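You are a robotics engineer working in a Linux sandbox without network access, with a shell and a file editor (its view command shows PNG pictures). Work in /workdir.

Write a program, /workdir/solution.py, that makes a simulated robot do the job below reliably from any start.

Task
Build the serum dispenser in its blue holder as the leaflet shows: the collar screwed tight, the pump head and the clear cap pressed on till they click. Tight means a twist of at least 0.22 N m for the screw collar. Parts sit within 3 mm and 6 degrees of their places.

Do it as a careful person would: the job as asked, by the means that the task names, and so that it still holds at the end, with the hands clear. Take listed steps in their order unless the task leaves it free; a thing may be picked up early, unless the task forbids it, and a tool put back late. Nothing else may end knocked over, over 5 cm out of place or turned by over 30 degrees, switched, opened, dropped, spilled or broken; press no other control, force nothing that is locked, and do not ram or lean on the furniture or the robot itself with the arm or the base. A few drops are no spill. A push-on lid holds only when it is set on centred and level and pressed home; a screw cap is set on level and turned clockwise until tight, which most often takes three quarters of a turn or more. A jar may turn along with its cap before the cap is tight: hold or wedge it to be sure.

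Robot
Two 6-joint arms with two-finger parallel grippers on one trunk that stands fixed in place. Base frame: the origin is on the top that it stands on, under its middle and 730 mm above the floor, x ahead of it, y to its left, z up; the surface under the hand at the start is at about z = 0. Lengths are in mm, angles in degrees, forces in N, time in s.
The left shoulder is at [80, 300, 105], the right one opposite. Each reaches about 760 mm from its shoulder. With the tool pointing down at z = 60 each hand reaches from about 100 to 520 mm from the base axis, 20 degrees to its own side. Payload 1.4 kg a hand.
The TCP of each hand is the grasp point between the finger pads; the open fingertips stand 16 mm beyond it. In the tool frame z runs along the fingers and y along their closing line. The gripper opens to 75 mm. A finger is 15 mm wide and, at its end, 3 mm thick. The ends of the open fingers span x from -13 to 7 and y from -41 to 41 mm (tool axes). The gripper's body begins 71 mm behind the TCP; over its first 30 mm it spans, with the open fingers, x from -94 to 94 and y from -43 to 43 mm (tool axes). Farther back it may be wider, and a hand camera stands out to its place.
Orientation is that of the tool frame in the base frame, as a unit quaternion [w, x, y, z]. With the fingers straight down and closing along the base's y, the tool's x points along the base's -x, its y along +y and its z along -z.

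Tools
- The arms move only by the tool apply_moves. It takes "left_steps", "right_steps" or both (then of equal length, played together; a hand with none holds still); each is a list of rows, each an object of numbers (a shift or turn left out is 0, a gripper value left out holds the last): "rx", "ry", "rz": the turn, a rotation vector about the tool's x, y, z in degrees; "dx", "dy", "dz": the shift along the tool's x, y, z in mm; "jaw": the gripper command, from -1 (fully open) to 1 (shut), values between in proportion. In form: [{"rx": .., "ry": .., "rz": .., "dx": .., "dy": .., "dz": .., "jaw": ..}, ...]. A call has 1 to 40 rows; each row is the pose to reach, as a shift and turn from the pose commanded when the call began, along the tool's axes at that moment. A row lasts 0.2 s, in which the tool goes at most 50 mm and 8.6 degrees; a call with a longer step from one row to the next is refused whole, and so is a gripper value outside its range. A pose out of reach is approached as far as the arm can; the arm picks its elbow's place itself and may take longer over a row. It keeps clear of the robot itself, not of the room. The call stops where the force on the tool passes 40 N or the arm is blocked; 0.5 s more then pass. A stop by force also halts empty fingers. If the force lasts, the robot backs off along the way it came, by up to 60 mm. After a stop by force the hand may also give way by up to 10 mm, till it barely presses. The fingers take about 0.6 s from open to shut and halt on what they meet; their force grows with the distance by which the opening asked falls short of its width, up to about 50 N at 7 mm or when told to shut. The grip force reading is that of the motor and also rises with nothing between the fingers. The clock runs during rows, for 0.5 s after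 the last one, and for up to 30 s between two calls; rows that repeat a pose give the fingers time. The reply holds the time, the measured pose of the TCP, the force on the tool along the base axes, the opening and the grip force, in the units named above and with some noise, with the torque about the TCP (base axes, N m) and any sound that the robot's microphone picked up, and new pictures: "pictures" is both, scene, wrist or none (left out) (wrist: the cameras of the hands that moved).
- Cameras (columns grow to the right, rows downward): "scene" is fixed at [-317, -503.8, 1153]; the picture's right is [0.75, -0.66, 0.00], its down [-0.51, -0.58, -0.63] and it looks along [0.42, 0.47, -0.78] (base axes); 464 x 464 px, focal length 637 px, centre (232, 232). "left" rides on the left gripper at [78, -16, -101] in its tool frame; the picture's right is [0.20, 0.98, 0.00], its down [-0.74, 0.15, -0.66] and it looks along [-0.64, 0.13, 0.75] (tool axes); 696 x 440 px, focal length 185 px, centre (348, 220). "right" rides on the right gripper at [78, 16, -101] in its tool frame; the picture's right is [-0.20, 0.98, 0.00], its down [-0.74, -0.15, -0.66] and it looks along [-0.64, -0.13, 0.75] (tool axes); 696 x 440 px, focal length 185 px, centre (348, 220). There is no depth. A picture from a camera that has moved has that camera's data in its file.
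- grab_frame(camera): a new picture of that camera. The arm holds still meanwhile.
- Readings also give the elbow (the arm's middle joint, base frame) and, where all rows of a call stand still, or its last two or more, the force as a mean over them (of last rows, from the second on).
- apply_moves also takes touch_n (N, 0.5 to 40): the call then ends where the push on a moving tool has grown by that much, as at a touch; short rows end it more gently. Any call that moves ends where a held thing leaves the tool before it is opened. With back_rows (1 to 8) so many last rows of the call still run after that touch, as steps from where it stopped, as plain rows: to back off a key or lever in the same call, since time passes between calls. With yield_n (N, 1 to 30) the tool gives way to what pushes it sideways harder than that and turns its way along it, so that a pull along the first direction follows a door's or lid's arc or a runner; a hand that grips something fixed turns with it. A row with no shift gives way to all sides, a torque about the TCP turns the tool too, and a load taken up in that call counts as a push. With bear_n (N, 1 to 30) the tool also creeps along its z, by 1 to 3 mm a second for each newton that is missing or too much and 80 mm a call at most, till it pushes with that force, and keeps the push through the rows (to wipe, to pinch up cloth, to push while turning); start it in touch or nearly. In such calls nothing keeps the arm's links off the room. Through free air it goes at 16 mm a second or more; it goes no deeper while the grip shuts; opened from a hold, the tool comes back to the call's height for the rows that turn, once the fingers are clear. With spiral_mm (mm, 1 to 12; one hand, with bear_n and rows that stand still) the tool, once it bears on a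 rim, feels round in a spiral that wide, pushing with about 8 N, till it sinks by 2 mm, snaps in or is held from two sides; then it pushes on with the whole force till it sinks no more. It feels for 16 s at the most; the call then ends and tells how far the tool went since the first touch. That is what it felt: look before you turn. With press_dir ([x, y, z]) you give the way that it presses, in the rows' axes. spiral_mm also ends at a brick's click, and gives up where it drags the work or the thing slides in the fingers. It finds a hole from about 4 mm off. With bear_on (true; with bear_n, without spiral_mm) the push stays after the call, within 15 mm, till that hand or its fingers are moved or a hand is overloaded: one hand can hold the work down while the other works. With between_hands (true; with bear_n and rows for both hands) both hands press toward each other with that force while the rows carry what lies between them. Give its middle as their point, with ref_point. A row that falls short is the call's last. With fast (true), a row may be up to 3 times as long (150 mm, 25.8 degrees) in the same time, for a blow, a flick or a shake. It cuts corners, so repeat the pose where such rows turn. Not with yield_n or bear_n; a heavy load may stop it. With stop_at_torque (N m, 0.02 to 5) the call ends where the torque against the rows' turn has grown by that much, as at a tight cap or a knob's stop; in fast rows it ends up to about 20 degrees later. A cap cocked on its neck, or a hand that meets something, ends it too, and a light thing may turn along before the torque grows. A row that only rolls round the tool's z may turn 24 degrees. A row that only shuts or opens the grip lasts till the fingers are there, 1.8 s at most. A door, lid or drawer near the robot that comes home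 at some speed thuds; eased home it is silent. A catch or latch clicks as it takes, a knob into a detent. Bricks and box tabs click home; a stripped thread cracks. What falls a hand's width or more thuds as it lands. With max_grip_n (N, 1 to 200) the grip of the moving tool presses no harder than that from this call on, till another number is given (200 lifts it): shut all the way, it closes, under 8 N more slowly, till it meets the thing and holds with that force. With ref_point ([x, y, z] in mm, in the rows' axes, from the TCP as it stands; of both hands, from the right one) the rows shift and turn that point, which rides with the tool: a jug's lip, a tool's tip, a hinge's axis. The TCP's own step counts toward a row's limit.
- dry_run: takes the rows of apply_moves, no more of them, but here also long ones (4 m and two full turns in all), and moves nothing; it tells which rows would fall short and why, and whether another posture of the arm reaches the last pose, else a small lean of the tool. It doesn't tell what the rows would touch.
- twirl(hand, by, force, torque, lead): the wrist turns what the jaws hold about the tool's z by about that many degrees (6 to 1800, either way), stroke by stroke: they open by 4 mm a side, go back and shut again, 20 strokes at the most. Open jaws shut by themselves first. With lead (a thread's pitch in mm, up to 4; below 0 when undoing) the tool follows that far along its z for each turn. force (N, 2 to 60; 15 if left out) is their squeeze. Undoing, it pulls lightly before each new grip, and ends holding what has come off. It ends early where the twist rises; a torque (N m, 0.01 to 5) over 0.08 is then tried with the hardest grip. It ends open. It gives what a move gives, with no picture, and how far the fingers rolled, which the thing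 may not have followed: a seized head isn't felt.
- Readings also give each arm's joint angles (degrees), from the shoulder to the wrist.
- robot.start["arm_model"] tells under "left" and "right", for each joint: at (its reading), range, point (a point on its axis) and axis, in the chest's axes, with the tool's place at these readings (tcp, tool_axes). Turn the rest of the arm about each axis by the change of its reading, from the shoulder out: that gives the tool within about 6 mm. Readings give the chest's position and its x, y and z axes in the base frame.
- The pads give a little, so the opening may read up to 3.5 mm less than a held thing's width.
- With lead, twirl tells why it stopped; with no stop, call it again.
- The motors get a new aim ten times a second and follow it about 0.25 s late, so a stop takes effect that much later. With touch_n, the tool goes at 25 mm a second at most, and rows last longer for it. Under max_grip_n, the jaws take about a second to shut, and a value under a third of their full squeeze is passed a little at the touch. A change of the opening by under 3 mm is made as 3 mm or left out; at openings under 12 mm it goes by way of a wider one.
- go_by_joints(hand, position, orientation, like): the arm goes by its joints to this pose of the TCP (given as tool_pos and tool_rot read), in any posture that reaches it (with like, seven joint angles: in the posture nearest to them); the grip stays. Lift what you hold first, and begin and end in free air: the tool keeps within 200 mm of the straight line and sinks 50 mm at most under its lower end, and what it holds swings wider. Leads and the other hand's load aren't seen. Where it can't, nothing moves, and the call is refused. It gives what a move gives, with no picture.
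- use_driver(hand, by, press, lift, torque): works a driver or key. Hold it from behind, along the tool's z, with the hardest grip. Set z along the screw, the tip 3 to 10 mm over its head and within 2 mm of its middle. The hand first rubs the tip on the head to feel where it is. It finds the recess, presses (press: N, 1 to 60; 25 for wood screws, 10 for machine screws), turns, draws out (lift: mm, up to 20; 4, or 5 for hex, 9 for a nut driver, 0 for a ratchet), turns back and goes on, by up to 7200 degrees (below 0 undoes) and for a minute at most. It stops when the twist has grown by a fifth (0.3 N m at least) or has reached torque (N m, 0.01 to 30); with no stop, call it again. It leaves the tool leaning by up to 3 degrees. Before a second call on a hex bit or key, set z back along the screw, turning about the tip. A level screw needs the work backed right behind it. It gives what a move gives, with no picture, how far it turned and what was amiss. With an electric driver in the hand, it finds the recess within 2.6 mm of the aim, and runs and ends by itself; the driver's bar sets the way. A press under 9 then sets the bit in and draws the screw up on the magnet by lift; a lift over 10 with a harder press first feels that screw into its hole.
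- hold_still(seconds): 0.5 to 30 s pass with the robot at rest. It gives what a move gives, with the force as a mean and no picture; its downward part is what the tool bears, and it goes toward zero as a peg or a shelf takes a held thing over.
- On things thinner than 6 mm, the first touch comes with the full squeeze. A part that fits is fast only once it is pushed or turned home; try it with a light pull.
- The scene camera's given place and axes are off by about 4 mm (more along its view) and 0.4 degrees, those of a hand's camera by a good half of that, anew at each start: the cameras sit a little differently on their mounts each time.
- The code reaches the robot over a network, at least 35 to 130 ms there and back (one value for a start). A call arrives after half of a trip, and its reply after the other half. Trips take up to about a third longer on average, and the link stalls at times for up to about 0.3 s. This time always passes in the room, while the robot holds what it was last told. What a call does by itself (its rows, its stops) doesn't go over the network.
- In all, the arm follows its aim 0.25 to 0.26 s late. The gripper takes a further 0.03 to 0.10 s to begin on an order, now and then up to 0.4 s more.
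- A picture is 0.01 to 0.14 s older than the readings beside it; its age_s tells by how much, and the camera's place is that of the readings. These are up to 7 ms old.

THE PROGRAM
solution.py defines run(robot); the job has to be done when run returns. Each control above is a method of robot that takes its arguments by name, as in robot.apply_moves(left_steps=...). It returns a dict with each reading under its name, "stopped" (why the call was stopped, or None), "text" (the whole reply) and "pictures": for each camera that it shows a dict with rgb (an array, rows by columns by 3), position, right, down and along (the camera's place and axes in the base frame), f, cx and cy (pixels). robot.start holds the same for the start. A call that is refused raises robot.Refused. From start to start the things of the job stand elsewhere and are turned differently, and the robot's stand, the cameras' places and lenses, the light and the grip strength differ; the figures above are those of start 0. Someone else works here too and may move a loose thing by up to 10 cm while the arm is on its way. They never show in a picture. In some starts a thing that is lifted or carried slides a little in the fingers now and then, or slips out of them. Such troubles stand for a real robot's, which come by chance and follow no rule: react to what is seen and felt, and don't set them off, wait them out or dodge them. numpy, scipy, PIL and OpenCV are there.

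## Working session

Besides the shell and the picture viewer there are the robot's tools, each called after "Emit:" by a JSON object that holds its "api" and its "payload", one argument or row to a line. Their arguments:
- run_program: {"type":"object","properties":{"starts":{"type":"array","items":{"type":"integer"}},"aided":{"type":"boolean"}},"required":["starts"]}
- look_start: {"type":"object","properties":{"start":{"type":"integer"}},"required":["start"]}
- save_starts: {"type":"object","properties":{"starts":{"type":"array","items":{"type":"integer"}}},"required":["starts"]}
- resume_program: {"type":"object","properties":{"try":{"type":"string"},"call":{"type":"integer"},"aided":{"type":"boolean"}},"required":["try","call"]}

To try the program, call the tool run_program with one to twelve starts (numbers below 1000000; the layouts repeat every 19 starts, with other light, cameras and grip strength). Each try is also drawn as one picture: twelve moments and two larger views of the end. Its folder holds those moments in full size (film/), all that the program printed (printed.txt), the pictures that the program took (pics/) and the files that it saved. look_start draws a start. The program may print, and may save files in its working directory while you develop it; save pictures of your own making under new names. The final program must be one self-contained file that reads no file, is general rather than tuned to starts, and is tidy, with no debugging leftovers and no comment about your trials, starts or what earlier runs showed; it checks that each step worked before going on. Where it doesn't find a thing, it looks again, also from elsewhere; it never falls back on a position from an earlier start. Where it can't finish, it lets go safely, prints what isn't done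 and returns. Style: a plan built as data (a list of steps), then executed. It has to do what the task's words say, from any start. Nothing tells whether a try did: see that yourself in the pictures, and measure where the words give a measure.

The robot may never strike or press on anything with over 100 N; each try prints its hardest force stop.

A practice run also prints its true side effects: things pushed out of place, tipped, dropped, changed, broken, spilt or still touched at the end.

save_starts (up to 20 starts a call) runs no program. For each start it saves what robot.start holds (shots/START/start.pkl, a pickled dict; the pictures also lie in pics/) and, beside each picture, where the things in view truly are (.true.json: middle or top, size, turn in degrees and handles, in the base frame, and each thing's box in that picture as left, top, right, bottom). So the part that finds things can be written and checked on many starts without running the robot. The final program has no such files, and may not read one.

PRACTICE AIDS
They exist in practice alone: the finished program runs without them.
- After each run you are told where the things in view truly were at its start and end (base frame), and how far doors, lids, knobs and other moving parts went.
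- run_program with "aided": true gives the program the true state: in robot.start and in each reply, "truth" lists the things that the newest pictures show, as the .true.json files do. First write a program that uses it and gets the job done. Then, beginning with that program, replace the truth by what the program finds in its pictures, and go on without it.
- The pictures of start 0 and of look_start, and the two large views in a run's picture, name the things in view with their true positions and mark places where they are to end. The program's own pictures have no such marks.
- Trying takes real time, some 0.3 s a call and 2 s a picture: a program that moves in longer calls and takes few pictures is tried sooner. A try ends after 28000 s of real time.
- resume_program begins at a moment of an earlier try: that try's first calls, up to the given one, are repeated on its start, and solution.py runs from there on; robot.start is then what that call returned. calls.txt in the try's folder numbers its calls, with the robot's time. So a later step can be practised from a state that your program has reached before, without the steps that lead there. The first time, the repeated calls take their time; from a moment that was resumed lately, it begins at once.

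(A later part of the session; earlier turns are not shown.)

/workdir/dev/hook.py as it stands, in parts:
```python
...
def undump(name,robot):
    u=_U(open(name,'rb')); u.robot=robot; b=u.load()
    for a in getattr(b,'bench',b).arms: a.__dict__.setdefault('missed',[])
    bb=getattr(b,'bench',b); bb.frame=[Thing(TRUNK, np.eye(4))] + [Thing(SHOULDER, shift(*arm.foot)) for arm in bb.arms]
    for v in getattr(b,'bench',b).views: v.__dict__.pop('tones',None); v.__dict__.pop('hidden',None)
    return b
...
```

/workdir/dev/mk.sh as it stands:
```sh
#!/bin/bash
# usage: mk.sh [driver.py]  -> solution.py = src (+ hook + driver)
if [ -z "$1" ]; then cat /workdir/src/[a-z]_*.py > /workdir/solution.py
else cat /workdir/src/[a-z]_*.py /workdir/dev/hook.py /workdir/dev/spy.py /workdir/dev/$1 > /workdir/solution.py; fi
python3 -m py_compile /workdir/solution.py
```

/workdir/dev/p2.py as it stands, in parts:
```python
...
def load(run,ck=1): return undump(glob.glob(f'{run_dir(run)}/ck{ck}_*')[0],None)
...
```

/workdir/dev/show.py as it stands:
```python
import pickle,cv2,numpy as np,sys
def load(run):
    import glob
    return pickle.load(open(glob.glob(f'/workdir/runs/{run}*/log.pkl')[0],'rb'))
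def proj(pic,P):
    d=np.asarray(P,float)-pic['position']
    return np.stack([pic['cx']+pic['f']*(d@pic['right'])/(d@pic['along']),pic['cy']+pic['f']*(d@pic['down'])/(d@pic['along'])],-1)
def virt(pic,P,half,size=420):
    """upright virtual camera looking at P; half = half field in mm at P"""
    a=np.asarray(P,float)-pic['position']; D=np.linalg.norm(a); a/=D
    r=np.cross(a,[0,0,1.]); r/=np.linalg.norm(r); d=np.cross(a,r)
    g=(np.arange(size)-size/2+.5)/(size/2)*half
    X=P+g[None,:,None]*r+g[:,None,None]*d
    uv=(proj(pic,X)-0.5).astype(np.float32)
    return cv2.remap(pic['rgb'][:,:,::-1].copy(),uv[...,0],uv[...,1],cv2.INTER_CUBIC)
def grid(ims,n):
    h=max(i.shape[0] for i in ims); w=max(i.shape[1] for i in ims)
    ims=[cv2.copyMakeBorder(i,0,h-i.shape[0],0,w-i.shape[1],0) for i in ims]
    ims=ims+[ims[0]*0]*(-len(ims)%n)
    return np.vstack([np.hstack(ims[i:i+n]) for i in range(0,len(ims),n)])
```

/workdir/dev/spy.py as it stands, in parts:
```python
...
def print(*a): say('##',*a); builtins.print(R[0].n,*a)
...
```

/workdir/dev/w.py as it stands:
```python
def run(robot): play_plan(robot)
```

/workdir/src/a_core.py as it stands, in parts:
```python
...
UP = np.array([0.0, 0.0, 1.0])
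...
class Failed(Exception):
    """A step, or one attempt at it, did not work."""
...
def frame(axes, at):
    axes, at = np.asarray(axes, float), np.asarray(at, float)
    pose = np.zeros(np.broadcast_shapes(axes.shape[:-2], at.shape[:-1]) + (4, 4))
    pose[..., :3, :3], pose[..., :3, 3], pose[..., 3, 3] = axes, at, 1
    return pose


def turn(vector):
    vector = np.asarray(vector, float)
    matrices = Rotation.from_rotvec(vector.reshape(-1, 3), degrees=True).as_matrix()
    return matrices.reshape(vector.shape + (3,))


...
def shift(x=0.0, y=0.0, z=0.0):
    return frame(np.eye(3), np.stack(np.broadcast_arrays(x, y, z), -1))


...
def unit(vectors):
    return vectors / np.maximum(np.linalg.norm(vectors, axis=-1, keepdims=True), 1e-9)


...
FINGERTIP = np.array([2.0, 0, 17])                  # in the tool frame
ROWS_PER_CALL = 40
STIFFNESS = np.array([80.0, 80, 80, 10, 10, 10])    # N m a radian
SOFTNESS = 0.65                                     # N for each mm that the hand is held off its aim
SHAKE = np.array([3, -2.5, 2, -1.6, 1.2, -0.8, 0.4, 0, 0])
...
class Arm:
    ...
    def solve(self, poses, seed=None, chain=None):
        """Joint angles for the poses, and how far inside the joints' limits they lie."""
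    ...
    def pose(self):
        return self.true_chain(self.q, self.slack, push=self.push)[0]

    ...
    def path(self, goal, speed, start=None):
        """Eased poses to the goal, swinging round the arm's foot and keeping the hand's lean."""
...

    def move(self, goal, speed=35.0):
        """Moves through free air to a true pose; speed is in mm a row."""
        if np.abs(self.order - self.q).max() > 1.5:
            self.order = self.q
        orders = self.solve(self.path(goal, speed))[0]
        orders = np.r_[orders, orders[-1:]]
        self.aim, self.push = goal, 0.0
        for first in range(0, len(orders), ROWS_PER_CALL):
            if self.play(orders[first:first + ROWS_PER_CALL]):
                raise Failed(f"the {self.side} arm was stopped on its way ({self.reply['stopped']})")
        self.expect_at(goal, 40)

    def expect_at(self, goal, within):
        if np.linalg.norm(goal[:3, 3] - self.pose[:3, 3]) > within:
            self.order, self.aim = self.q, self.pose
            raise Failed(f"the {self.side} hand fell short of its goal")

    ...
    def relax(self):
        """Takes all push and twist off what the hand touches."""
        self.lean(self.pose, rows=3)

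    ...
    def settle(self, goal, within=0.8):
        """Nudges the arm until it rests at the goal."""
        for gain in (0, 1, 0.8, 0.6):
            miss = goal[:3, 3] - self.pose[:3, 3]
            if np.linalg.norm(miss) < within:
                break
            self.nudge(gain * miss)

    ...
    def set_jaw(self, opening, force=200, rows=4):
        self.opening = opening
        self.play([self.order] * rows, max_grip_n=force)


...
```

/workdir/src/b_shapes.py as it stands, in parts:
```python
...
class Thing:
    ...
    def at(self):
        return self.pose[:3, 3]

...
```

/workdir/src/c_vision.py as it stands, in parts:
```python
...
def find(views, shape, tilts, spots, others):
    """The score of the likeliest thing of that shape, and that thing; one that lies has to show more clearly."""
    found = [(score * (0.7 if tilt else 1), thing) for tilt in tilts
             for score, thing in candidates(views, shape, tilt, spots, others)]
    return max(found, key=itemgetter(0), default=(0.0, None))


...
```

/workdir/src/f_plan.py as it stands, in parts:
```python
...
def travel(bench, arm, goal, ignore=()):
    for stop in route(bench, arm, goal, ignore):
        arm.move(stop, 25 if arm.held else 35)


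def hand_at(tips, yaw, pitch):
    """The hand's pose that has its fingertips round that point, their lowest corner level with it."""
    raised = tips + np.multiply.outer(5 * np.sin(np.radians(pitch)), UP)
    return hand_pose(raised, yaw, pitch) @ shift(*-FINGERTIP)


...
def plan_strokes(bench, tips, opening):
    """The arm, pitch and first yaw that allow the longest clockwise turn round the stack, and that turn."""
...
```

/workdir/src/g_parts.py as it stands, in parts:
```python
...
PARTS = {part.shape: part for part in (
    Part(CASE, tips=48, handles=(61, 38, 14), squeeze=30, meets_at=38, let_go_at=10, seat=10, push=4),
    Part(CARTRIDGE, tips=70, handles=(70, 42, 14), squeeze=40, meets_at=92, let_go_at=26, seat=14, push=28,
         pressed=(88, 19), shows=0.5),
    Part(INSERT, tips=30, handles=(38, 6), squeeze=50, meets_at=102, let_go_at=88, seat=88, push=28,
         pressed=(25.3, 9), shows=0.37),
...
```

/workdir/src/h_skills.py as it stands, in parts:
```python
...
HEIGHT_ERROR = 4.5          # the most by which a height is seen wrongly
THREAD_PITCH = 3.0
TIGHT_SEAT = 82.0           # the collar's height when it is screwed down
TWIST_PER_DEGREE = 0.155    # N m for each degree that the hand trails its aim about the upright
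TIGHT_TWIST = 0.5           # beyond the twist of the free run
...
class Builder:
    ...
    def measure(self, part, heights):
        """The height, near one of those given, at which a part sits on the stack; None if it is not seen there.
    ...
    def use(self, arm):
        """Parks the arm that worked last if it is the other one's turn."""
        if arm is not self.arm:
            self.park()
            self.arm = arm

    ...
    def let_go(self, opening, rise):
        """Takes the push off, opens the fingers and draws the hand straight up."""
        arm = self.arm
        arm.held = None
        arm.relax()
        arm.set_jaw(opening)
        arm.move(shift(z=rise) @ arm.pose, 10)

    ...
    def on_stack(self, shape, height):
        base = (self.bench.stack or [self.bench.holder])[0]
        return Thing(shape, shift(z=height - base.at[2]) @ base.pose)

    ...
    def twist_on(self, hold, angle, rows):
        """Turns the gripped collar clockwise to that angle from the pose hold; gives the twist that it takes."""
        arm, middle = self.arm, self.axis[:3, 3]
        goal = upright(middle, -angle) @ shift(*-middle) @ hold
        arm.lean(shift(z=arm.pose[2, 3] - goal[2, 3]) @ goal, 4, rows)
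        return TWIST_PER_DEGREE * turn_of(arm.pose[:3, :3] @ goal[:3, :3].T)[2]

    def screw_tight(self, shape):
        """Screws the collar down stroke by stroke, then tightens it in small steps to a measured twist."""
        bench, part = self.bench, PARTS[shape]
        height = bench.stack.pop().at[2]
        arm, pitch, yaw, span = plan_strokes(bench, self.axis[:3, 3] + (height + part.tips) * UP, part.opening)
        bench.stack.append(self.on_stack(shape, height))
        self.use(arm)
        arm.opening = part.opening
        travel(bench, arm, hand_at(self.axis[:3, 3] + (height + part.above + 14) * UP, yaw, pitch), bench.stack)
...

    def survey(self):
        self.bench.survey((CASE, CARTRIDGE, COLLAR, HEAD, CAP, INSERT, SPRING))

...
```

```bash
cd /workdir; cat dev/lib.py | head -60; python3 - <<'E'
import pickle,numpy as np
np.set_printoptions(precision=1,suppress=True,linewidth=200)
for run,a,b in (('039_start33',269,281),('039_start36',50,66)):
    L=pickle.load(open(f'runs/{run}/log.pkl','rb'))
    print(run)
    for i in range(a,min(b,len(L))):
        n,kw,r=L[i]
        if n!='apply_moves': continue
        s=[k for k in kw if k.endswith('steps')][0]; side=s.split('_')[0]
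        print(i,side,len(kw[s]),'last',{k:round(v,1) for k,v in kw[s][-1].items()},'pos',r[side+'_tool_pos'],'q',r[side+'_joint angles'],'F',r[side+'_contact_force'],r['stopped'])
        if i in (274,275,58,59,62): print('   TEXT',r['text'][:600].replace('\n',' | '))
    del L
E
```

```text
"""loads src/*.py into this namespace + replay helpers"""
import sys,glob,pickle,json,time
sys.path.insert(0,'/workdir/dev')
for _f in sorted(glob.glob('/workdir/src/[a-z]_*.py')): exec(compile(open(_f).read(),_f,'exec'))
from show import grid as tile, virt
np.set_printoptions(precision=2,suppress=True,linewidth=190)
class Fake:
    def __init__(s,start): s.start=start
def survey_log(s): return pickle.load(open(f"/workdir/runs/{'009' if s<10 else '010'}_start{s}/log.pkl",'rb'))
def run_log(name): return pickle.load(open(run_dir(name)+'/log.pkl','rb'))
def replay(L):
    rb=Fake(L[0][2]); arms={s:Arm(rb,s) for s in ('left','right')}; V=[]; T={}
    for k,(n,kw,r) in enumerate(L):
        if 'left_tool_pos' in r:
            for a in arms.values(): a.take(r)
        for c,p in (r.get('pictures') or {}).items():
            if c!='scene': v=View(arms[c],p); v.k=k; V.append(v)
        tr=r.get('truth') or []
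        for t in tr: T[t['name']]=t
    return arms,V,T
NAMES={'square outer case':CASE,'serum cartridge':CARTRIDGE,'pump insert':INSERT,'return spring':SPRING,'screw collar':COLLAR,'pump head':HEAD,'clear cap':CAP}
exec(open('/workdir/dev/hook.py').read())
def views_of(run,ck=1):
    """the run's builder after step ck, and its views by call number"""
    b=undump(glob.glob(f'{run_dir(run)}/ck{ck}_*')[0],None); arms={a.side:a for a in b.bench.arms}; V={}; L=run_log(run)
    for k,(n,kw,r) in enumerate(L):
        if 'left_tool_pos' in r and k:
            for a in arms.values():
                if n!='apply_moves' or a.side+'_steps' in kw: a.take(r)
        if n=='grab_frame':
            v=View(arms[kw['camera']],r['pictures'][kw['camera']]); v.k=k; v.truth={NAMES[t['name']]:t for t in r.get('truth') or [] if t['name'] in NAMES}; V[k]=v
    return b,V
def run_dir(name):
    import os
    return f'/workdir/runs/{name}' if os.path.isdir(f'/workdir/runs/{name}') else glob.glob(f'/workdir/runs/{name}*')[0]
def as_view(d):
    v=View.__new__(View); v.__dict__.update(d); return v
SH={s.name:s for s in PARTS}
039_start33
269 right 3 last {'rx': 0.2, 'ry': -6.9, 'rz': -0.1, 'dx': -21.3, 'dy': -0.4, 'dz': -31.0, 'jaw': 1.0} pos [302.7, -3.3, 115.5] q [51.0, 20.8, 0.0, 81.3, 63.4, 90.6, 0.1] F [0.2, -0.1, -0.6] None
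270 right 4 last {'rx': -0.0, 'ry': -0.0, 'rz': -0.0, 'dx': 0.0, 'dy': -0.0, 'dz': 0.0, 'jaw': -0.6} pos [303.3, -2.7, 115.7] q [51.0, 20.8, 0.0, 81.3, 63.2, 90.7, 0.1] F [0.9, 0.0, -0.9] None
271 right 7 last {'rx': -0.2, 'ry': 0.2, 'rz': 0.1, 'dx': -10.2, 'dy': -0.8, 'dz': -37.2, 'jaw': -0.6} pos [303.6, -3.2, 155.4] q [50.9, 21.6, 0.0, 71.0, 72.5, 90.6, 0.0] F [-1.2, -0.4, -0.5] None
273 right 3 last {'rx': -0.0, 'ry': -0.2, 'rz': 0.1, 'dx': 44.9, 'dy': -0.2, 'dz': -12.3, 'jaw': -0.6} pos [274.8, -38.8, 154.7] q [50.9, 11.1, 0.0, 84.9, 69.5, 90.6, -0.1] F [1.2, 0.4, 0.3] None
274 right 25 last {'rx': -14.6, 'ry': 10.0, 'rz': -95.6, 'dx': -3.4, 'dy': -0.3, 'dz': -10.6, 'jaw': -0.6} pos [276.3, -36.4, 165.3] q [57.1, 16.1, 0.0, 76.7, 87.7, 88.1, -89.9] F [0.2, 0.6, 0.8] None
   TEXT t: 525.4 | left_tool_pos: [232.8, 382.3, 177.7] | left_tool_rot: [0.041, -0.21, 0.976, 0.028] | left_contact_force: [0.5, 0.4, 0.1] | left_ft_torque: [0.0, 0.0, 0.0] | left_gripper_width: 23.1 | left_grasp_force: 0.1 | left_joint angles: [-23.6, -11.6, 0.0, 102.2, 84.1, 92.3, 0.6] | left_elbow: [30.1, 287.1, 364.0] | right_tool_pos: [276.3, -36.4, 165.3] | right_tool_rot: [0.0, 0.959, -0.284, -0.017] | right_contact_force: [0.2, 0.6, 0.8] | right_ft_torque: [0.01, -0.01, 0.04] | right_gripper_width: 58.8 | right_grasp_force: 0.0 | right_joint angles: [57.1, 16.1, 0.0, 76.7, 87.7, 88.1, -89.9] | right_elbow: [111.2, -222.0, 3
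275 right 3 last {'rx': -0.0, 'ry': 0.0, 'rz': -0.0, 'dx': 4.7, 'dy': -47.8, 'dz': -1.2, 'jaw': -0.6} pos [279.2, -32.4, 165.0] q [57.1, 16.9, 0.0, 75.6, 87.5, 88.2, -89.9] F [-0.2, -0.5, -0.6] None
   TEXT t: 526.2 | left_tool_pos: [232.7, 382.3, 177.7] | left_tool_rot: [0.041, -0.21, 0.976, 0.028] | left_contact_force: [0.8, -0.3, 0.0] | left_ft_torque: [0.0, -0.01, 0.02] | left_gripper_width: 23.1 | left_grasp_force: 0.1 | left_joint angles: [-23.6, -11.6, 0.0, 102.2, 84.1, 92.3, 0.6] | left_elbow: [30.1, 287.1, 364.0] | right_tool_pos: [279.2, -32.4, 165.0] | right_tool_rot: [-0.004, 0.959, -0.284, -0.015] | right_contact_force: [-0.2, -0.5, -0.6] | right_ft_torque: [-0.01, 0.02, -0.02] | right_gripper_width: 58.8 | right_grasp_force: 0.1 | right_joint angles: [57.1, 16.9, 0.0, 75.6, 87.5, 88.2, -89.9] | right_elbow: [112.9
276 right 3 last {'rx': 0.0, 'ry': -0.0, 'rz': 0.0, 'dx': 0.0, 'dy': 0.0, 'dz': 0.0, 'jaw': -0.6} pos [279.2, -32.4, 165.0] q [57.1, 16.9, 0.0, 75.6, 87.6, 88.2, -89.9] F [-1.2, -0.1, -0.2] None
277 right 4 last {'rx': 0.0, 'ry': -0.0, 'rz': 0.0, 'dx': 0.0, 'dy': 0.0, 'dz': 0.0, 'jaw': -1.0} pos [279.5, -32.2, 164.9] q [57.1, 17.0, 0.0, 75.5, 87.6, 88.3, -89.9] F [-0.6, -1.1, 0.3] None
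278 right 3 last {'rx': -0.1, 'ry': 0.0, 'rz': 0.1, 'dx': 0.5, 'dy': -0.2, 'dz': -9.9, 'jaw': -1.0} pos [280.6, -32.6, 166.2] q [56.9, 17.0, 0.0, 75.2, 87.7, 88.3, -90.0] F [1.6, 3.3, 2.2] None
279 right 5 last {'rx': 0.0, 'ry': -0.0, 'rz': -0.0, 'dx': -8.5, 'dy': 87.9, 'dz': -6.2, 'jaw': -1.0} pos [227.1, -99.8, 172.8] q [58.8, -2.1, 0.0, 95.5, 86.5, 88.3, -88.4] F [1.1, 0.3, 0.8] None
280 right 40 last {'rx': 16.0, 'ry': 2.9, 'rz': 170.0, 'dx': 166.1, 'dy': 226.0, 'dz': -12.8, 'jaw': -1.0} pos [243.4, -381.8, 180.8] q [-22.1, -12.5, 0.0, 102.0, 81.7, 92.6, 1.1] F [0.3, 0.3, 0.2] None
039_start36
50 right 31 last {'rx': 19.6, 'ry': 0.3, 'rz': 103.8, 'dx': 434.5, 'dy': -110.5, 'dz': -127.2, 'jaw': -1.0} pos [248.3, -387.3, 183.5] q [-24.9, -12.8, 0.0, 101.5, 80.3, 89.9, -0.3] F [1.0, 0.2, 0.6] None
51 left 19 last {'rx': 1.7, 'ry': 3.7, 'rz': 29.6, 'dx': 235.7, 'dy': -123.3, 'dz': 9.7, 'jaw': -0.5} pos [92.2, 179.7, 129.8] q [66.2, -29.1, 0.0, 124.2, 84.2, 96.7, 61.5] F [0.1, -0.8, 0.5] None
52 left 2 last {'rx': 0.0, 'ry': -0.0, 'rz': 0.0, 'dx': 0.0, 'dy': -0.0, 'dz': -0.0, 'jaw': -0.5} pos [92.2, 179.7, 129.7] q [66.2, -29.1, 0.0, 124.2, 84.2, 96.7, 61.5] F [0.5, -0.4, 0.3] None
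54 left 5 last {'rx': -0.0, 'ry': 0.0, 'rz': -0.4, 'dx': 0.8, 'dy': -1.1, 'dz': 24.0, 'jaw': -0.5} pos [93.4, 179.2, 105.5] q [65.8, -29.3, 0.0, 129.8, 79.0, 96.7, 61.5] F [-0.1, -0.8, 0.5] None
56 left 8 last {'rx': 0.1, 'ry': -0.0, 'rz': 0.8, 'dx': 4.9, 'dy': -2.1, 'dz': 36.6, 'jaw': -0.5} pos [92.5, 178.8, 76.4] q [66.4, -29.3, 0.0, 136.5, 72.3, 96.7, 61.4] F [1.2, -0.9, 0.6] None
58 left 9 last {'rx': -0.0, 'ry': 0.0, 'rz': 0.0, 'dx': -0.0, 'dy': -0.0, 'dz': 0.0, 'jaw': -0.5} pos [92.7, 179.3, 74.4] q [66.2, -29.2, 0.0, 136.9, 71.8, 96.7, 61.2] F [0.1, 0.2, -0.5] None
   TEXT t: 142.4 | left_tool_pos: [92.7, 179.3, 74.4] | left_tool_rot: [0.054, 0.043, 0.997, 0.022] | left_contact_force: [0.1, 0.2, -0.5] | left_ft_torque: [-0.01, 0.01, 0.0] | left_gripper_width: 57.0 | left_grasp_force: 0.0 | left_joint angles: [66.2, -29.2, 0.0, 136.9, 71.8, 96.7, 61.2] | left_elbow: [16.0, 399.9, 335.0] | right_tool_pos: [247.8, -387.3, 183.2] | right_tool_rot: [0.092, 0.214, 0.972, -0.02] | right_contact_force: [-0.5, -0.1, -0.1] | right_ft_torque: [0.01, -0.01, 0.02] | right_gripper_width: 75.0 | right_grasp_force: 0.1 | right_joint angles: [-25.0, -12.8, 0.0, 101.6, 80.4, 89.9, -0.2] | right_elbow: [25.0, -2
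59 left 9 last {'rx': -0.0, 'ry': -0.0, 'rz': 0.0, 'dx': 1.0, 'dy': -1.7, 'dz': 7.9, 'jaw': -0.5} pos [92.7, 179.3, 74.4] q [66.2, -29.2, 0.0, 136.9, 71.8, 96.7, 61.2] F [0.0, 0.3, 0.4] None
   TEXT t: 143.1 | left_tool_pos: [92.7, 179.3, 74.4] | left_tool_rot: [0.054, 0.043, 0.997, 0.022] | left_contact_force: [0.0, 0.3, 0.4] | left_ft_torque: [0.01, -0.03, 0.05] | left_gripper_width: 57.0 | left_grasp_force: 0.0 | left_joint angles: [66.2, -29.2, 0.0, 136.9, 71.8, 96.7, 61.2] | left_elbow: [16.0, 399.9, 335.0] | left hand out of reach, approached as far as the arm can: row 1 (row 1: the arm would meet the robot's body; short by 9.0 mm and 0.0 degrees) | right_tool_pos: [247.8, -387.3, 183.2] | right_tool_rot: [0.092, 0.214, 0.972, -0.02] | right_contact_force: [0.9, 0.4, 0.2] | right_ft_torque: [-0.01, -0.03, 0.
60 left 9 last {'rx': -0.0, 'ry': -0.0, 'rz': 0.0, 'dx': 0.8, 'dy': -1.4, 'dz': 6.3, 'jaw': -0.5} pos [92.7, 179.3, 74.4] q [66.2, -29.2, 0.0, 136.9, 71.8, 96.7, 61.2] F [0.5, -0.1, 0.8] None
61 left 9 last {'rx': -0.0, 'ry': -0.0, 'rz': 0.0, 'dx': 0.6, 'dy': -1.0, 'dz': 4.7, 'jaw': -0.5} pos [92.8, 179.3, 74.4] q [66.2, -29.2, 0.0, 136.9, 71.8, 96.7, 61.2] F [0.0, -0.6, 0.0] None
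62 left 9 last {'rx': -0.0, 'ry': -0.0, 'rz': 0.0, 'dx': 1.5, 'dy': -1.9, 'dz': 10.8, 'jaw': -0.5} pos [92.8, 179.3, 74.4] q [66.2, -29.2, 0.0, 136.9, 71.8, 96.7, 61.2] F [-0.1, 0.4, -1.0] None
   TEXT t: 145.4 | left_tool_pos: [92.8, 179.3, 74.4] | left_tool_rot: [0.054, 0.043, 0.997, 0.022] | left_contact_force: [-0.1, 0.4, -1.0] | left_ft_torque: [-0.05, -0.01, 0.02] | left_gripper_width: 57.0 | left_grasp_force: 0.1 | left_joint angles: [66.2, -29.2, 0.0, 136.9, 71.8, 96.7, 61.2] | left_elbow: [16.0, 399.9, 335.0] | left hand out of reach, approached as far as the arm can: row 1 (row 1: the arm would meet the robot's body; short by 11.0 mm and 0.0 degrees) | right_tool_pos: [247.8, -387.3, 183.2] | right_tool_rot: [0.092, 0.214, 0.972, -0.02] | right_contact_force: [0.9, 0.4, 0.0] | right_ft_torque: [0.02, -0.04,
63 left 4 last {'rx': 0.0, 'ry': 0.0, 'rz': 0.0, 'dx': -0.0, 'dy': -0.0, 'dz': 0.0, 'jaw': -0.5} pos [92.8, 179.3, 74.4] q [66.2, -29.2, 0.0, 136.9, 71.8, 96.7, 61.2] F [0.0, 0.2, 0.3] None
64 left 8 last {'rx': -0.1, 'ry': -0.1, 'rz': -1.1, 'dx': -6.0, 'dy': 1.2, 'dz': -54.6, 'jaw': -0.5} pos [92.5, 179.8, 129.4] q [66.4, -29.0, 0.0, 124.2, 84.3, 97.0, 62.2] F [0.0, 1.1, -0.3] None
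65 left 31 last {'rx': 25.6, 'ry': -2.0, 'rz': 108.7, 'dx': -110.9, 'dy': -57.5, 'dz': 1.9, 'jaw': -0.5} pos [198.8, 114.1, 137.5] q [51.8, -5.2, 0.0, 105.6, 78.6, 74.8, -62.4] F [-1.3, 1.2, -1.9] None
```

View /workdir/runs/039_start33/film.png

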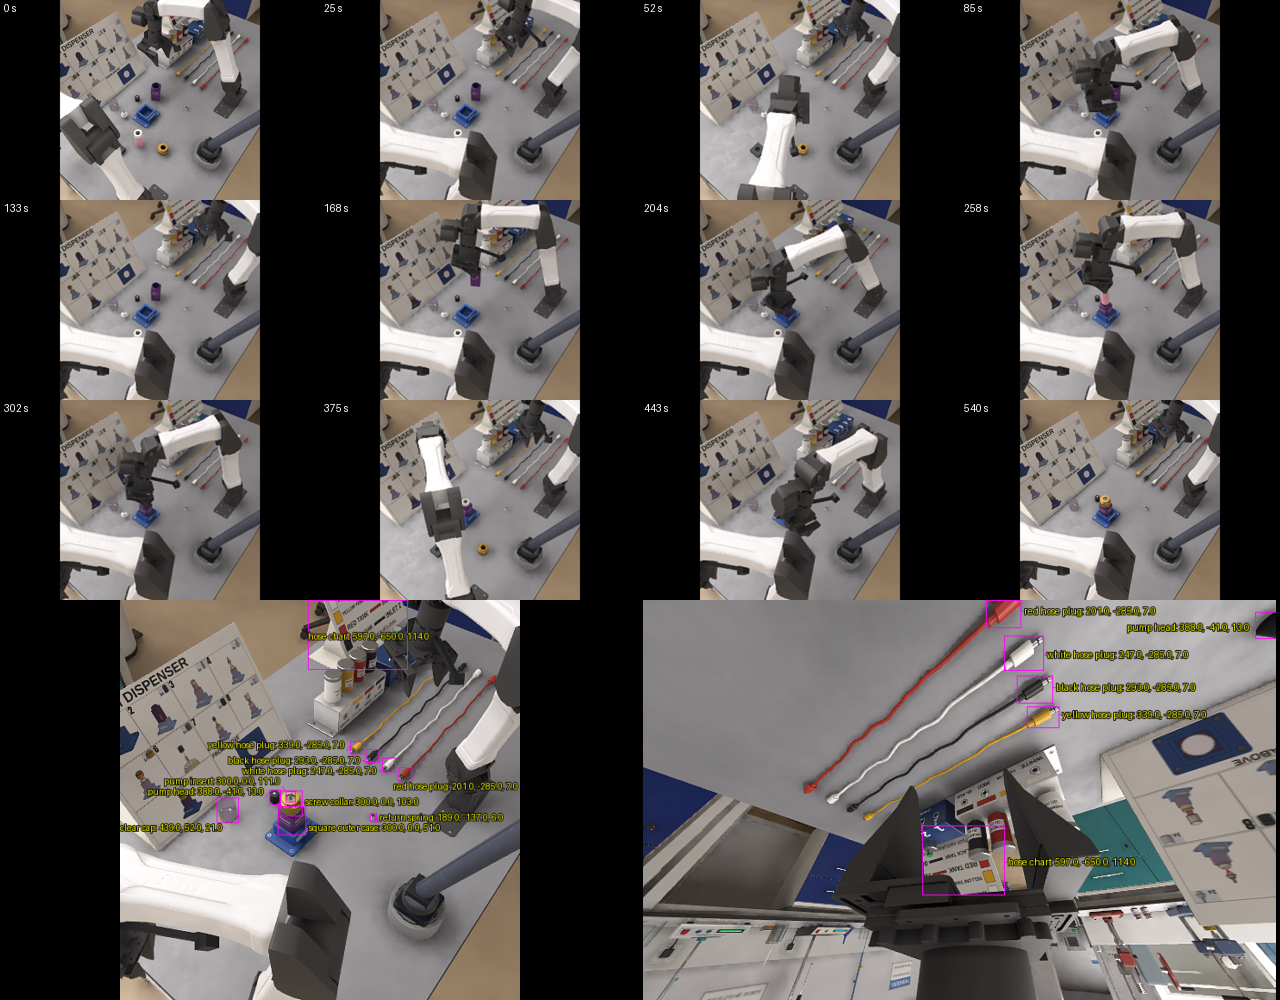

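```bash
cd /workdir; python3 - <<'E'
import pickle,numpy as np,glob,re
L=pickle.load(open(f'runs/039_start33/log.pkl','rb'))
for i in (273,274,275,276,278,279):
    r=L[i][2]; print(i,[l for l in r['text'].split('\n') if 'reach' in l or 'short' in l], [k for k in r if not k.startswith(('left_','right_'))])
print(L[0][2]['arm_model']['right'])
print(L[275][1])
del L
for d in sorted(glob.glob('runs/03[19]_start*')):
    L=pickle.load(open(d+'/log.pkl','rb'))
    for i,(n,kw,r) in enumerate(L):
        for l in r.get('text','').split('\n'):
            if 'reach' in l or 'short' in l:
                side=l.split()[0]
                print(d[5:],i,l[l.find(':'):][:230],r.get(side+'_tool_pos'),r.get(side+'_joint angles'))
    del L
E
```

```text
273 [] ['stopped', 'text', 't', "right joints allow a turn about the tool's z of", 'chest position', 'chest axes', 'truth', 'pictures']
274 [] ['stopped', 'text', 't', "right joints allow a turn about the tool's z of", 'chest position', 'chest axes', 'truth', 'pictures']
275 ['right hand out of reach, approached as far as the arm can: row 1 (row 1: joint 4 at its end (1 is at the shoulder); short by 18.0 mm and 0.0 degrees)'] ['stopped', 'text', 't', 'right hand out of reach, approached as far as the arm can', "right joints allow a turn about the tool's z of", 'chest position', 'chest axes', 'truth', 'pictures']
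276 [] ['stopped', 'text', 't', "right joints allow a turn about the tool's z of", 'chest position', 'chest axes', 'truth', 'pictures']
278 ['right hand out of reach, approached as far as the arm can: row 1 (row 1: joint 4 at its end (1 is at the shoulder); short by 4.0 mm and 0.0 degrees)'] ['stopped', 'text', 't', 'right hand out of reach, approached as far as the arm can', "right joints allow a turn about the tool's z of", 'chest position', 'chest axes', 'truth', 'pictures']
279 [] ['stopped', 'text', 't', "right joints allow a turn about the tool's z of", 'chest position', 'chest axes', 'truth', 'pictures']
{'at': [11.97, 26.29, 0.0, 73.95, 81.91, 89.71, 11.9], 'range': [[-148.0, 173.0], [-88.0, 118.0], [0.0, 0.0], [2.0, 175.0], [-88.0, 88.0], [2.0, 178.0], [-118.0, 118.0]], 'point': [[60.0, -300.0, -40.9], [79.6, -295.8, 0.0], [79.6, -295.8, 0.0], [193.9, -271.6, 236.7], [440.2, -219.4, 252.2], [476.1, -211.8, 176.8], [436.2, -220.1, 143.0]], 'axis': [[0.0, 0.0, 1.0], [-0.2074, 0.9783, 0.0], [0.0, 0.0, 0.0], [-0.2074, 0.9783, 0.0], [-0.2074, 0.9783, 0.0], [-0.9776, -0.2072, 0.0375], [-0.0377, -0.0028, -0.9993]], 'slides': [False, False, False, False, False, False, False], 'tcp': [387.3, -220.5, 13.7], 'tool_axes': [[-0.9993, -0.001, 0.0377], [-0.0011, 1.0, -0.0028], [-0.0377, -0.0028, -0.9993]]}
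{'right_steps': [{'rx': 0.007242572366387519, 'ry': -0.14709679453171612, 'rz': 0.17370490609856112, 'dx': 2.685797570669905, 'dy': -25.231486846084252, 'dz': -0.26445666819944336, 'jaw': -0.5706666666666667}, {'rx': -0.01327139884819563, 'ry': 0.0014739618211776233, 'rz': -0.000777768530542243, 'dx': 4.705292210515836, 'dy': -47.75767503031291, 'dz': -1.167229820851503, 'jaw': -0.5706666666666667}, {'rx': -0.01327139884819563, 'ry': 0.0014739618211776233, 'rz': -0.000777768530542243, 'dx': 4.705292210515836, 'dy': -47.75767503031291, 'dz': -1.167229820851503, 'jaw': -0.5706666666666667}]}
031_start12 362 : row 7 (row 7: joint 4 at its end (1 is at the shoulder); short by 4.0 mm and 0.0 degrees) [298.5, -14.2, 155.6] [58.7, 31.3, 0.0, 57.4, 87.9, 90.9, -59.5]
031_start20 270 : row 2 (row 2: joint 4 at its end (1 is at the shoulder); short by 12.0 mm and 0.0 degrees) [288.0, -12.3, 162.9] [58.0, 21.9, 0.0, 69.5, 87.7, 89.1, -85.3]
031_start20 348 : row 6 (row 6: joint 4 at its end (1 is at the shoulder); short by 8.0 mm and 0.0 degrees) [301.4, 0.0, 143.9] [45.5, 31.6, 0.0, 59.8, 87.9, 89.4, 55.9]
031_start6 95 : row 10 (row 10: the arm would meet the other arm; short by 5.0 mm and 0.0 degrees) [77.2, 152.0, 157.7] [88.4, 35.4, 0.0, 50.2, 74.7, 91.2, -1.5]
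031_start6 110 : row 3 (row 3: the arm would meet the other arm; short by 4.0 mm and 0.0 degrees) [75.3, 153.8, 143.4] [88.7, 35.2, 0.0, 53.9, 71.6, 91.3, -1.2]
039_start28 355 : row 6 (row 6: joint 4 at its end (1 is at the shoulder); short by 7.0 mm and 0.0 degrees) [255.8, 57.4, 146.6] [57.6, 19.0, 0.0, 78.2, 87.7, 90.0, -53.3]
039_start33 275 : row 1 (row 1: joint 4 at its end (1 is at the shoulder); short by 18.0 mm and 0.0 degrees) [279.2, -32.4, 165.0] [57.1, 16.9, 0.0, 75.6, 87.5, 88.2, -89.9]
039_start33 278 : row 1 (row 1: joint 4 at its end (1 is at the shoulder); short by 4.0 mm and 0.0 degrees) [280.6, -32.6, 166.2] [56.9, 17.0, 0.0, 75.2, 87.7, 88.3, -90.0]
039_start36 56 : row 6 (row 6: the arm would meet the robot's body; short by 4.0 mm and 0.0 degrees) [92.5, 178.8, 76.4] [66.4, -29.3, 0.0, 136.5, 72.3, 96.7, 61.4]
039_start36 59 : row 1 (row 1: the arm would meet the robot's body; short by 9.0 mm and 0.0 degrees) [92.7, 179.3, 74.4] [66.2, -29.2, 0.0, 136.9, 71.8, 96.7, 61.2]
039_start36 60 : row 1 (row 1: the arm would meet the robot's body; short by 7.0 mm and 0.0 degrees) [92.7, 179.3, 74.4] [66.2, -29.2, 0.0, 136.9, 71.8, 96.7, 61.2]
039_start36 61 : row 1 (row 1: the arm would meet the robot's body; short by 6.0 mm and 0.0 degrees) [92.8, 179.3, 74.4] [66.2, -29.2, 0.0, 136.9, 71.8, 96.7, 61.2]
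039_start36 62 : row 1 (row 1: the arm would meet the robot's body; short by 11.0 mm and 0.0 degrees) [92.8, 179.3, 74.4] [66.2, -29.2, 0.0, 136.9, 71.8, 96.7, 61.2]
039_start39 260 : row 2 (row 2: joint 4 at its end (1 is at the shoulder); short by 10.0 mm and 0.0 degrees) [288.4, -9.6, 162.1] [58.3, 22.2, 0.0, 69.3, 87.5, 89.2, -85.4]
039_start39 348 : row 8 (row 8: joint 4 at its end (1 is at the shoulder); short by 4.0 mm and 0.0 degrees) [302.7, 0.2, 151.1] [44.8, 28.4, 0.0, 62.9, 87.7, 90.0, 73.6]
```

```bash
cd /workdir; cat dev/w3.py dev/mkck.py; ls runs/039_start33; python3 - <<'E'
s=open('src/a_core.py').read()
old='''    def move(self, goal, speed=35.0):
        """Moves through free air to a true pose; speed is in mm a row."""
        if np.abs(self.order - self.q).max() > 1.5:
            self.order = self.q
        orders = self.solve(self.path(goal, speed))[0]
        orders = np.r_[orders, orders[-1:]]
        self.aim, self.push = goal, 0.0
'''
new='''    def within_reach(self, poses):
        """The poses, each leaned outward about the fingertips as far as the wrist's stop asks."""
        excess = np.maximum(self.solve(poses)[0][:, WRIST] - self.limits[WRIST, 1] + 1, 0)
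        tips = (poses @ shift(*FINGERTIP))[:, :3, 3]
        axes = unit(np.cross(tips - self.foot, UP))
        return frame(turn(excess[:, None] * axes), tips) @ shift(*-tips.T) @ poses

    def move(self, goal, speed=35.0):
        """Moves through free air to a true pose; speed is in mm a row."""
        if np.abs(self.order - self.q).max() > 1.5:
            self.order = self.q
        poses = self.within_reach(self.path(goal, speed))
        orders = self.solve(np.r_[poses, poses[-1:]])[0]
        self.aim, self.push = poses[-1], 0.0
'''
assert old in s
s=s.replace(old,new)
s=s.replace('''ROWS_PER_CALL = 40
''','''ROWS_PER_CALL = 40
WRIST = 3                                           # the joint that bends the hand down
''')
open('src/a_core.py','w').write(s)
E
cat > dev/e1.py <<'E'
exec(open('/workdir/dev/lib.py').read())
b=undump(glob.glob('runs/039_start33/ck5_*')[0],None)
for arm in b.bench.arms:
  for r in (200,300,370,450):
    for yaw in (-96,0,96):
        poses=hand_at(arm.foot+np.array([[r,0,z] for z in (100,130,150,170,200,250)]),yaw,2.5)
        e=arm.within_reach(poses)
        print(arm.side,r,yaw,arm.solve(poses)[0][:,3],arm.solve(e)[0][:,3],arm.solve(e)[1], np.abs((e@shift(*FINGERTIP)-poses@shift(*FINGERTIP))[:,:3,3]).max().round(3))
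  break
E
OMP_NUM_THREADS=1 python3 dev/e1.py
```

```text
def run(robot):
    f=glob.glob('/workdir/dev/ck/ck1_%.1f_*'%robot.start['t']) or [min(glob.glob('/workdir/dev/ck/ck1_*'),key=lambda f:abs(float(f.split('_')[1])-robot.start['t']))]
    n,k=map(int,f[0][:-4].split('_')[-2:])
    play_plan(robot,f[0],n,k,k+1)
"""mkck.py RUN CK CALL SIDE [drop-part]: a builder for resuming RUN at CALL"""
from lib import *
import os
run,ck,call,side=sys.argv[1],int(sys.argv[2]),int(sys.argv[3]),sys.argv[4]
b,V=views_of(run,ck); bench=b.bench
n1=int(glob.glob(run_dir(run)+'/ck1_*')[0].split('_')[-1][:-4])
bench.views=[v for k,v in V.items() if k<=n1 and v.arm in bench.workers]
L=run_log(run)
b0=undump(glob.glob(f'{run_dir(run)}/ck{ck}_*')[0],None)
for a,a0 in zip(bench.arms,b0.bench.arms):
    a.take(L[call][2]); a.order=a0.order
    a.held=None; a.held_width=0; a.middle=getattr(a,'middle',0.0); a.grip=np.eye(4)
    if a.side==side: a.order=a.q; a.aim=a.pose; b.arm=a; a.opening=float(sys.argv[6])
n0=int(glob.glob(f'{run_dir(run)}/ck{ck}_*')[0].split('_')[-1][:-4])
if not L[call][2].get('stopped'):
    a=b.arm; o=[x for x in b0.bench.arms if x.side==side][0].order
    for n,kw,r in L[n0+1:call+1]:
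        if side+'_steps' in kw:
            row=kw[side+'_steps'][-1]; P=a.chain(o)[0]@twist([row[k] for k in ('rx','ry','rz','dx','dy','dz')]); o=a.solve(P,np.array(r[side+'_joint angles'])[a.joints],a.chain)[0]
    print(o-a.q); a.order=o
b.first_grip=None
bench.robot=bench.arms[0].robot=bench.arms[1].robot=Fake(None)
if sys.argv[5]!='-': del bench.loose[SH[sys.argv[5]]]
print(b.__dict__.keys(),bench.__dict__.keys(),bench.arms[0].__dict__.keys(),L[call][2]['t'],L[call][0])
os.chdir('/workdir/dev/ck'); dump(b,f"ck1_{L[call][2]['t']:.1f}_{call}_{ck}.pkl")
calls.txt
ck1_50.pkl
ck2_89.pkl
ck3_175.pkl
ck4_226.pkl
ck5_272.pkl
film
film.png
log.pkl
pics
printed.txt
solution.py
spy.png
spy.txt
left 200 -96 [ 79.73  86.47  90.89  95.31 102.03 114.  ] [79.74 86.47 87.92 88.8  89.71 89.48] [ 8.26  1.53  0.08 -0.8  -1.71 -1.48] 0.0
left 200 0 [ 75.91  82.71  87.22  91.76  98.73 111.44] [75.91 82.71 87.06 88.11 89.29 89.33] [12.09  5.29  0.94 -0.11 -1.29 -1.33] 0.0
left 200 96 [ 79.84  86.57  90.99  95.4  102.11 114.06] [79.84 86.57 87.95 88.84 89.74 89.5 ] [ 8.16  1.43  0.05 -0.84 -1.74 -1.5 ] 0.0
left 300 -96 [ 78.25  85.09  89.75  94.53 102.13 117.46] [78.25 85.09 86.58 85.72 83.77 76.37] [ 9.75  2.91  1.42  2.28  4.23 11.63] 0.0
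left 300 0 [ 77.37  84.3   89.1   94.15 102.46 124.38] [77.37 84.3  86.65 85.64 83.12 67.81] [10.63  3.7   1.35  2.36  4.88 20.19] 0.0
left 300 96 [ 78.26  85.1   89.75  94.53 102.12 117.39] [78.26 85.1  86.58 85.73 83.8  76.47] [ 9.74  2.9   1.42  2.27  4.2  11.53] 0.0
left 370 -96 [ 82.39  89.55  94.66 100.22 110.25 136.02] [82.39 85.78 83.16 79.91 72.5  45.64] [ 5.61  2.22  4.84  8.09 15.5  27.7 ] 0.0
left 370 0 [ 84.32  92.17  98.22 105.77 118.49 121.67] [84.32 83.92 79.82 73.58 62.18 69.71] [ 3.68  4.08  8.18 14.42 25.82 18.29] 0.0
left 370 96 [ 82.37  89.51  94.62 100.16 110.13 137.52] [82.37 85.8  83.2  79.98 72.65 43.31] [ 5.63  2.2   4.8   8.02 15.35 28.41] 0.0
left 450 -96 [ 96.4  113.55 123.93 107.69 113.39 119.31] [76.57 53.45 40.37 73.26 70.52 72.8 ] [11.43 26.77 26.65 14.74 17.48 15.2 ] 0.0
left 450 0 [105.16 107.21 108.49 109.69 111.34 113.67] [65.19 68.87 71.76 75.11 81.44 95.48] [ 22.81  19.13  16.24  12.89   6.56 -90.  ] 0.0
left 450 96 [ 96.26 113.62 123.7  107.63 113.29 119.2 ] [76.77 53.29 40.71 73.32 70.64 72.94] [11.23 27.72 27.55 14.68 17.36 15.06] 0.0
```

```bash
cd /workdir; python3 - <<'E'
s=open('src/a_core.py').read()
old=s[s.index("    def within_reach"):s.index("    def move(self")]
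new='''    def within_reach(self, poses):
        """The poses, each leaned outward about the fingertips as far as the wrist's stop asks."""
        tips = (poses @ shift(*FINGERTIP))[:, :3, 3]
        axes = unit(np.cross(tips - self.foot, UP))
        for _ in range(30):
            beyond = self.solve(poses)[0][:, WRIST] > self.limits[WRIST, 1] - 1
            if not beyond.any():
                break
            poses = frame(turn(0.7 * axes * beyond[:, None]), tips) @ shift(*-tips.T) @ poses
        return poses

'''
s=s.replace(old,new)
open('src/a_core.py','w').write(s)

s=open('src/h_skills.py').read()
old=s[s.index("    def screw_tight"):s.index("    def survey(self)")]
new='''    def screw(self, part):
        """Screws the collar down stroke by stroke, then tightens it in small steps to a measured twist."""
        bench, collar = self.bench, self.bench.stack[-1]
        arm, pitch, yaw, span = plan_strokes(bench, self.axis[:3, 3] + (collar.at[2] + part.tips) * UP, part.opening)

        def at_collar(height):
            return hand_at(self.axis[:3, 3] + (collar.at[2] + height) * UP, yaw, pitch)

        self.use(arm)
        arm.opening = part.opening
        travel(bench, arm, at_collar(part.above + 14), bench.stack)
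        free_run, turned, down, tight = [0.14], 0.0, False, False
        while not tight:
            if turned > 1500:
                raise Failed(f"the {part.shape.name} does not get tight")
            arm.move(at_collar(part.tips), 10)
            arm.settle(at_collar(part.tips), 1.2)
            arm.expect_at(at_collar(part.tips), 8)
            arm.set_jaw(0, 50 if down else part.squeeze, 7)
            hold, angle = arm.pose, 0.0
            while angle < span and not tight:
                angle = min(angle + (2 if down else 16), span)
                twist = self.twist_on(hold, angle, 1)
                tight = twist >= np.median(free_run) + TIGHT_TWIST
                if not down and twist > np.median(free_run) + 0.12:
                    down = True
                    arm.set_jaw(0, 50, 3)
                elif not down:
                    free_run.append(twist)
            turned += angle
            collar.pose[2, 3] = max(collar.at[2] - THREAD_PITCH * angle / 360, TIGHT_SEAT)
            if tight:
                self.twist_on(hold, angle - twist / TWIST_PER_DEGREE - 4, 2)
            arm.relax()
            arm.set_jaw(part.opening)
        arm.move(shift(z=part.above - part.tips + 14) @ arm.pose, 10)

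    def screw_tight(self, shape):
        """Screws the collar tight and checks that it has gone down its thread."""
        stack, part = self.bench.stack, PARTS[shape]
        for _ in range(3):
            try:
                self.screw(part)
            except Failed as trouble:
                print(f"Trying again: {trouble}.")
                self.let_go(part.opening, max(self.stack_top + 20 - (self.arm.pose @ shift(*FINGERTIP))[2, 3], 0))
                continue
            stack.pop()
            height = self.measure(part, (TIGHT_SEAT, TIGHT_SEAT + 3, part.seat))
            stack.append(self.on_stack(shape, TIGHT_SEAT))
            if height is not None and height < TIGHT_SEAT + HEIGHT_ERROR:
                return
        raise Failed(f"the {shape.name} is not screwed down")

'''
s=s.replace(old,new)
open('src/h_skills.py','w').write(s)
E
OMP_NUM_THREADS=1 python3 dev/e1.py; grep -h "twist\|measure collar" runs/039_start{26,28,39,49}/spy.txt | cut -c1-330
```

```text
left 200 -96 [ 79.73  86.47  90.89  95.31 102.03 114.  ] [79.74 86.47 86.61 86.55 86.54 94.9 ] [ 8.26  1.53  1.39  1.45  1.46 -6.9 ] 0.0
left 200 0 [ 75.91  82.71  87.22  91.76  98.73 111.44] [75.91 82.71 86.7  86.92 86.87 92.5 ] [12.09  5.29  1.3   1.08  1.13 -4.5 ] 0.0
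left 200 96 [ 79.84  86.57  90.99  95.4  102.11 114.06] [79.84 86.57 86.72 86.66 86.65 94.98] [ 8.16  1.43  1.28  1.34  1.35 -6.98] 0.0
left 300 -96 [ 78.25  85.09  89.75  94.53 102.13 117.46] [78.25 85.09 86.52 86.34 86.8  88.41] [ 9.75  2.91  1.48  1.66  1.2  -0.41] 0.0
left 300 0 [ 77.37  84.3   89.1   94.15 102.46 124.38] [77.37 84.3  86.65 86.64 86.6  89.06] [10.63  3.7   1.35  1.36  1.4  -1.06] 0.0
left 300 96 [ 78.26  85.1   89.75  94.53 102.12 117.39] [78.26 85.1  86.53 86.35 86.81 88.41] [ 9.74  2.9   1.47  1.65  1.19 -0.41] 0.0
left 370 -96 [ 82.39  89.55  94.66 100.22 110.25 136.02] [82.39 86.44 86.19 85.99 86.29 88.79] [ 5.61  1.56  1.81  2.01  1.71 -0.79] 0.0
left 370 0 [ 84.32  92.17  98.22 105.77 118.49 121.67] [84.32 86.52 86.35 86.29 86.95 93.55] [ 3.68  1.48  1.65  1.71  1.05 -5.55] 0.0
left 370 96 [ 82.37  89.51  94.62 100.16 110.13 137.52] [82.37 86.41 86.16 85.97 86.26 88.74] [ 5.63  1.59  1.84  2.03  1.74 -0.74] 0.0
left 450 -96 [ 96.4  113.55 123.93 107.69 113.39 119.31] [ 86.76  86.37  86.32  86.42  86.83 101.8 ] [  1.24   1.63   1.68   1.58   1.17 -13.8 ] 0.0
left 450 0 [105.16 107.21 108.49 109.69 111.34 113.67] [ 85.73  85.3   85.36  85.69  91.47 101.78] [  2.27   2.7    2.64   2.31  -3.47 -90.  ] 0.0
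left 450 96 [ 96.26 113.62 123.7  107.63 113.29 119.2 ] [ 86.68  86.29  86.24  86.34  86.74 101.44] [  1.32   1.71   1.76   1.66   1.26 -13.44] 0.0
 297 measure collar 88.6 [0.69]
 304 twist z 95.4 w 41.1 16:0.12/0.08 32:0.13/0.07 48:0.16/0.07 64:0.08/0.07 80:0.14/0.07 96:0.16/0.06 112:0.12/0.06 128:0.09/0.07 144:0.08/0.08 160:0.13/0.06 176:0.08/0.04 192:0.11/0.04
 323 twist z 93.8 w 40.0 16:0.10/0.10 32:0.15/0.05 48:0.14/0.05 64:0.15/0.02 80:0.16/0.05 96:0.08/0.07 112:0.08/0.08 128:0.14/0.07 144:0.09/0.08 160:0.13/0.02 176:0.14/0.11 192:0.10/0.03
 344 twist z 92.0 w 40.7 16:0.15/0.06 32:0.11/0.07 48:0.15/0.04 64:0.07/0.08 80:0.15/0.11 96:0.11/0.06 112:0.11/0.08 128:0.14/0.05 144:0.11/0.06 160:0.13/0.08 176:0.10/0.10 192:0.10/0.09
 362 twist z 89.9 w 41.1 16:0.15/0.06 32:0.18/0.04 48:0.16/0.07 64:0.16/0.05 80:0.10/0.08 96:0.12/0.06 112:0.10/0.04 128:0.12/0.05 144:0.16/0.06 160:0.37/0.35 162:0.37/0.27 164:0.42/0.32 166:0.47/0.35 168:0.55/0.51 170:0.66/0.55 162:-0.11/-0.09
 382 measure collar 82.6 [0.66 0.69 0.69]
 266 measure collar 87.6 [0.67]
 275 twist z 96.0 w 40.6 16:0.14/0.07 32:0.12/0.03 48:0.13/0.04 64:0.11/0.05 80:0.12/0.08 96:0.10/0.09 112:0.14/0.07 128:0.14/0.10 144:0.15/0.05 160:0.13/0.11 176:0.15/0.07 192:0.15/0.06
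 294 twist z 94.1 w 41.0 16:0.16/0.06 32:0.12/0.08 48:0.15/0.01 64:0.14/0.06 80:0.14/0.04 96:0.14/0.06 112:0.14/0.06 128:0.14/0.06 144:0.18/0.06 160:0.18/0.06 176:0.19/0.06 192:0.19/0.06
 313 twist z 92.5 w 40.0 16:0.11/0.05 32:0.11/0.07 48:0.11/0.04 64:0.15/0.04 80:0.14/0.06 96:0.14/0.05 112:0.15/0.03 128:0.13/0.05 144:0.19/0.04 160:0.16/0.05 176:0.16/0.04 192:0.17/0.08
 332 twist z 90.5 w 40.9 16:0.11/0.05 32:0.11/0.04 48:0.10/0.07 64:0.13/0.10 80:0.12/0.03 96:0.16/0.06 112:0.14/0.05 128:0.16/0.08 144:0.27/0.16 146:0.27/0.12 148:0.26/0.12 150:0.30/0.18 152:0.36/0.20 154:0.38/0.19 156:0.36/0.23 158:0.43/0.27 160:0.50/0.35 162:0.56/0.39 164:0.70/0.43 155:-0.02/-0.06
 356 measure collar 82.4 [0.67 0.69 0.69]
 257 measure collar 87.9 [0.67]
 264 twist z 94.5 w 41.0 16:0.18/0.08 32:0.13/0.07 48:0.17/0.09 64:0.13/0.08 80:0.15/0.07 96:0.08/0.08 112:0.17/0.02 128:0.15/0.03 144:0.16/0.03 160:0.09/0.07 176:0.12/0.09 192:0.15/0.03
 283 twist z 92.9 w 40.3 16:0.13/0.10 32:0.14/0.05 48:0.16/0.06 64:0.14/0.07 80:0.16/0.03 96:0.13/0.05 112:0.18/0.04 128:0.09/0.06 144:0.11/0.07 160:0.10/0.07 176:0.09/0.10 192:0.11/0.05
 303 twist z 91.0 w 40.7 16:0.19/0.08 32:0.13/0.00 48:0.14/0.04 64:0.20/0.08 80:0.16/0.11 96:0.16/0.07 112:0.18/0.08 128:0.20/0.07 144:0.16/0.10 160:0.15/0.06 176:0.16/0.07 192:0.17/0.01
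 323 twist z 89.7 w 41.0 16:0.21/0.09 32:0.21/0.03 48:0.16/0.09 64:0.18/0.11 80:0.18/0.03 96:0.13/0.03 112:0.14/0.04 128:0.09/0.10 144:0.15/0.06 160:0.28/0.26 162:0.37/0.27 164:0.41/0.36 166:0.51/0.39 168:0.56/0.59 170:0.58/0.46 172:0.55/0.45 174:0.46/0.34 176:0.44/0.39 178:0.36/0.19 180:0.58/0.63 182:0.71/0.61 173:-0.01/-0.05
 349 measure collar 82.5 [0.7  0.74 0.73]
 245 measure collar 88.1 [0.68]
 250 twist z 95.3 w 40.9 16:0.17/0.04 32:0.13/0.09 48:0.14/0.06 64:0.07/0.06 80:0.12/0.07 96:0.12/0.07 112:0.09/0.05 128:0.08/0.05 144:0.12/0.09 160:0.10/0.06 176:0.12/0.04 192:0.08/0.07
 267 twist z 93.2 w 40.0 16:0.20/0.10 32:0.10/0.07 48:0.11/0.04 64:0.11/0.05 80:0.15/0.05 96:0.10/0.09 112:0.11/0.04 128:0.11/0.01 144:0.12/0.10 160:0.08/0.06 176:0.07/0.08 192:0.12/0.04
 284 twist z 92.3 w 40.9 16:0.17/0.07 32:0.12/0.05 48:0.10/0.05 64:0.14/0.05 80:0.14/0.04 96:0.08/0.12 112:0.12/0.09 128:0.08/0.09 144:0.14/0.05 160:0.14/0.07 176:0.10/0.06 192:0.15/0.05
 301 twist z 90.1 w 40.9 16:0.13/0.12 32:0.13/0.02 48:0.15/0.05 64:0.12/0.01 80:0.09/0.04 96:0.08/0.06 112:0.12/0.02 128:0.17/0.06 144:0.19/0.17 160:0.66/0.52 152:-0.17/-0.04
 316 measure collar 81.7 [0.65 0.67 0.65]
```

```bash
cd /workdir; dev/mk.sh w.py; awk 'length>120' src/*.py | wc -l
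```

```text
0
```

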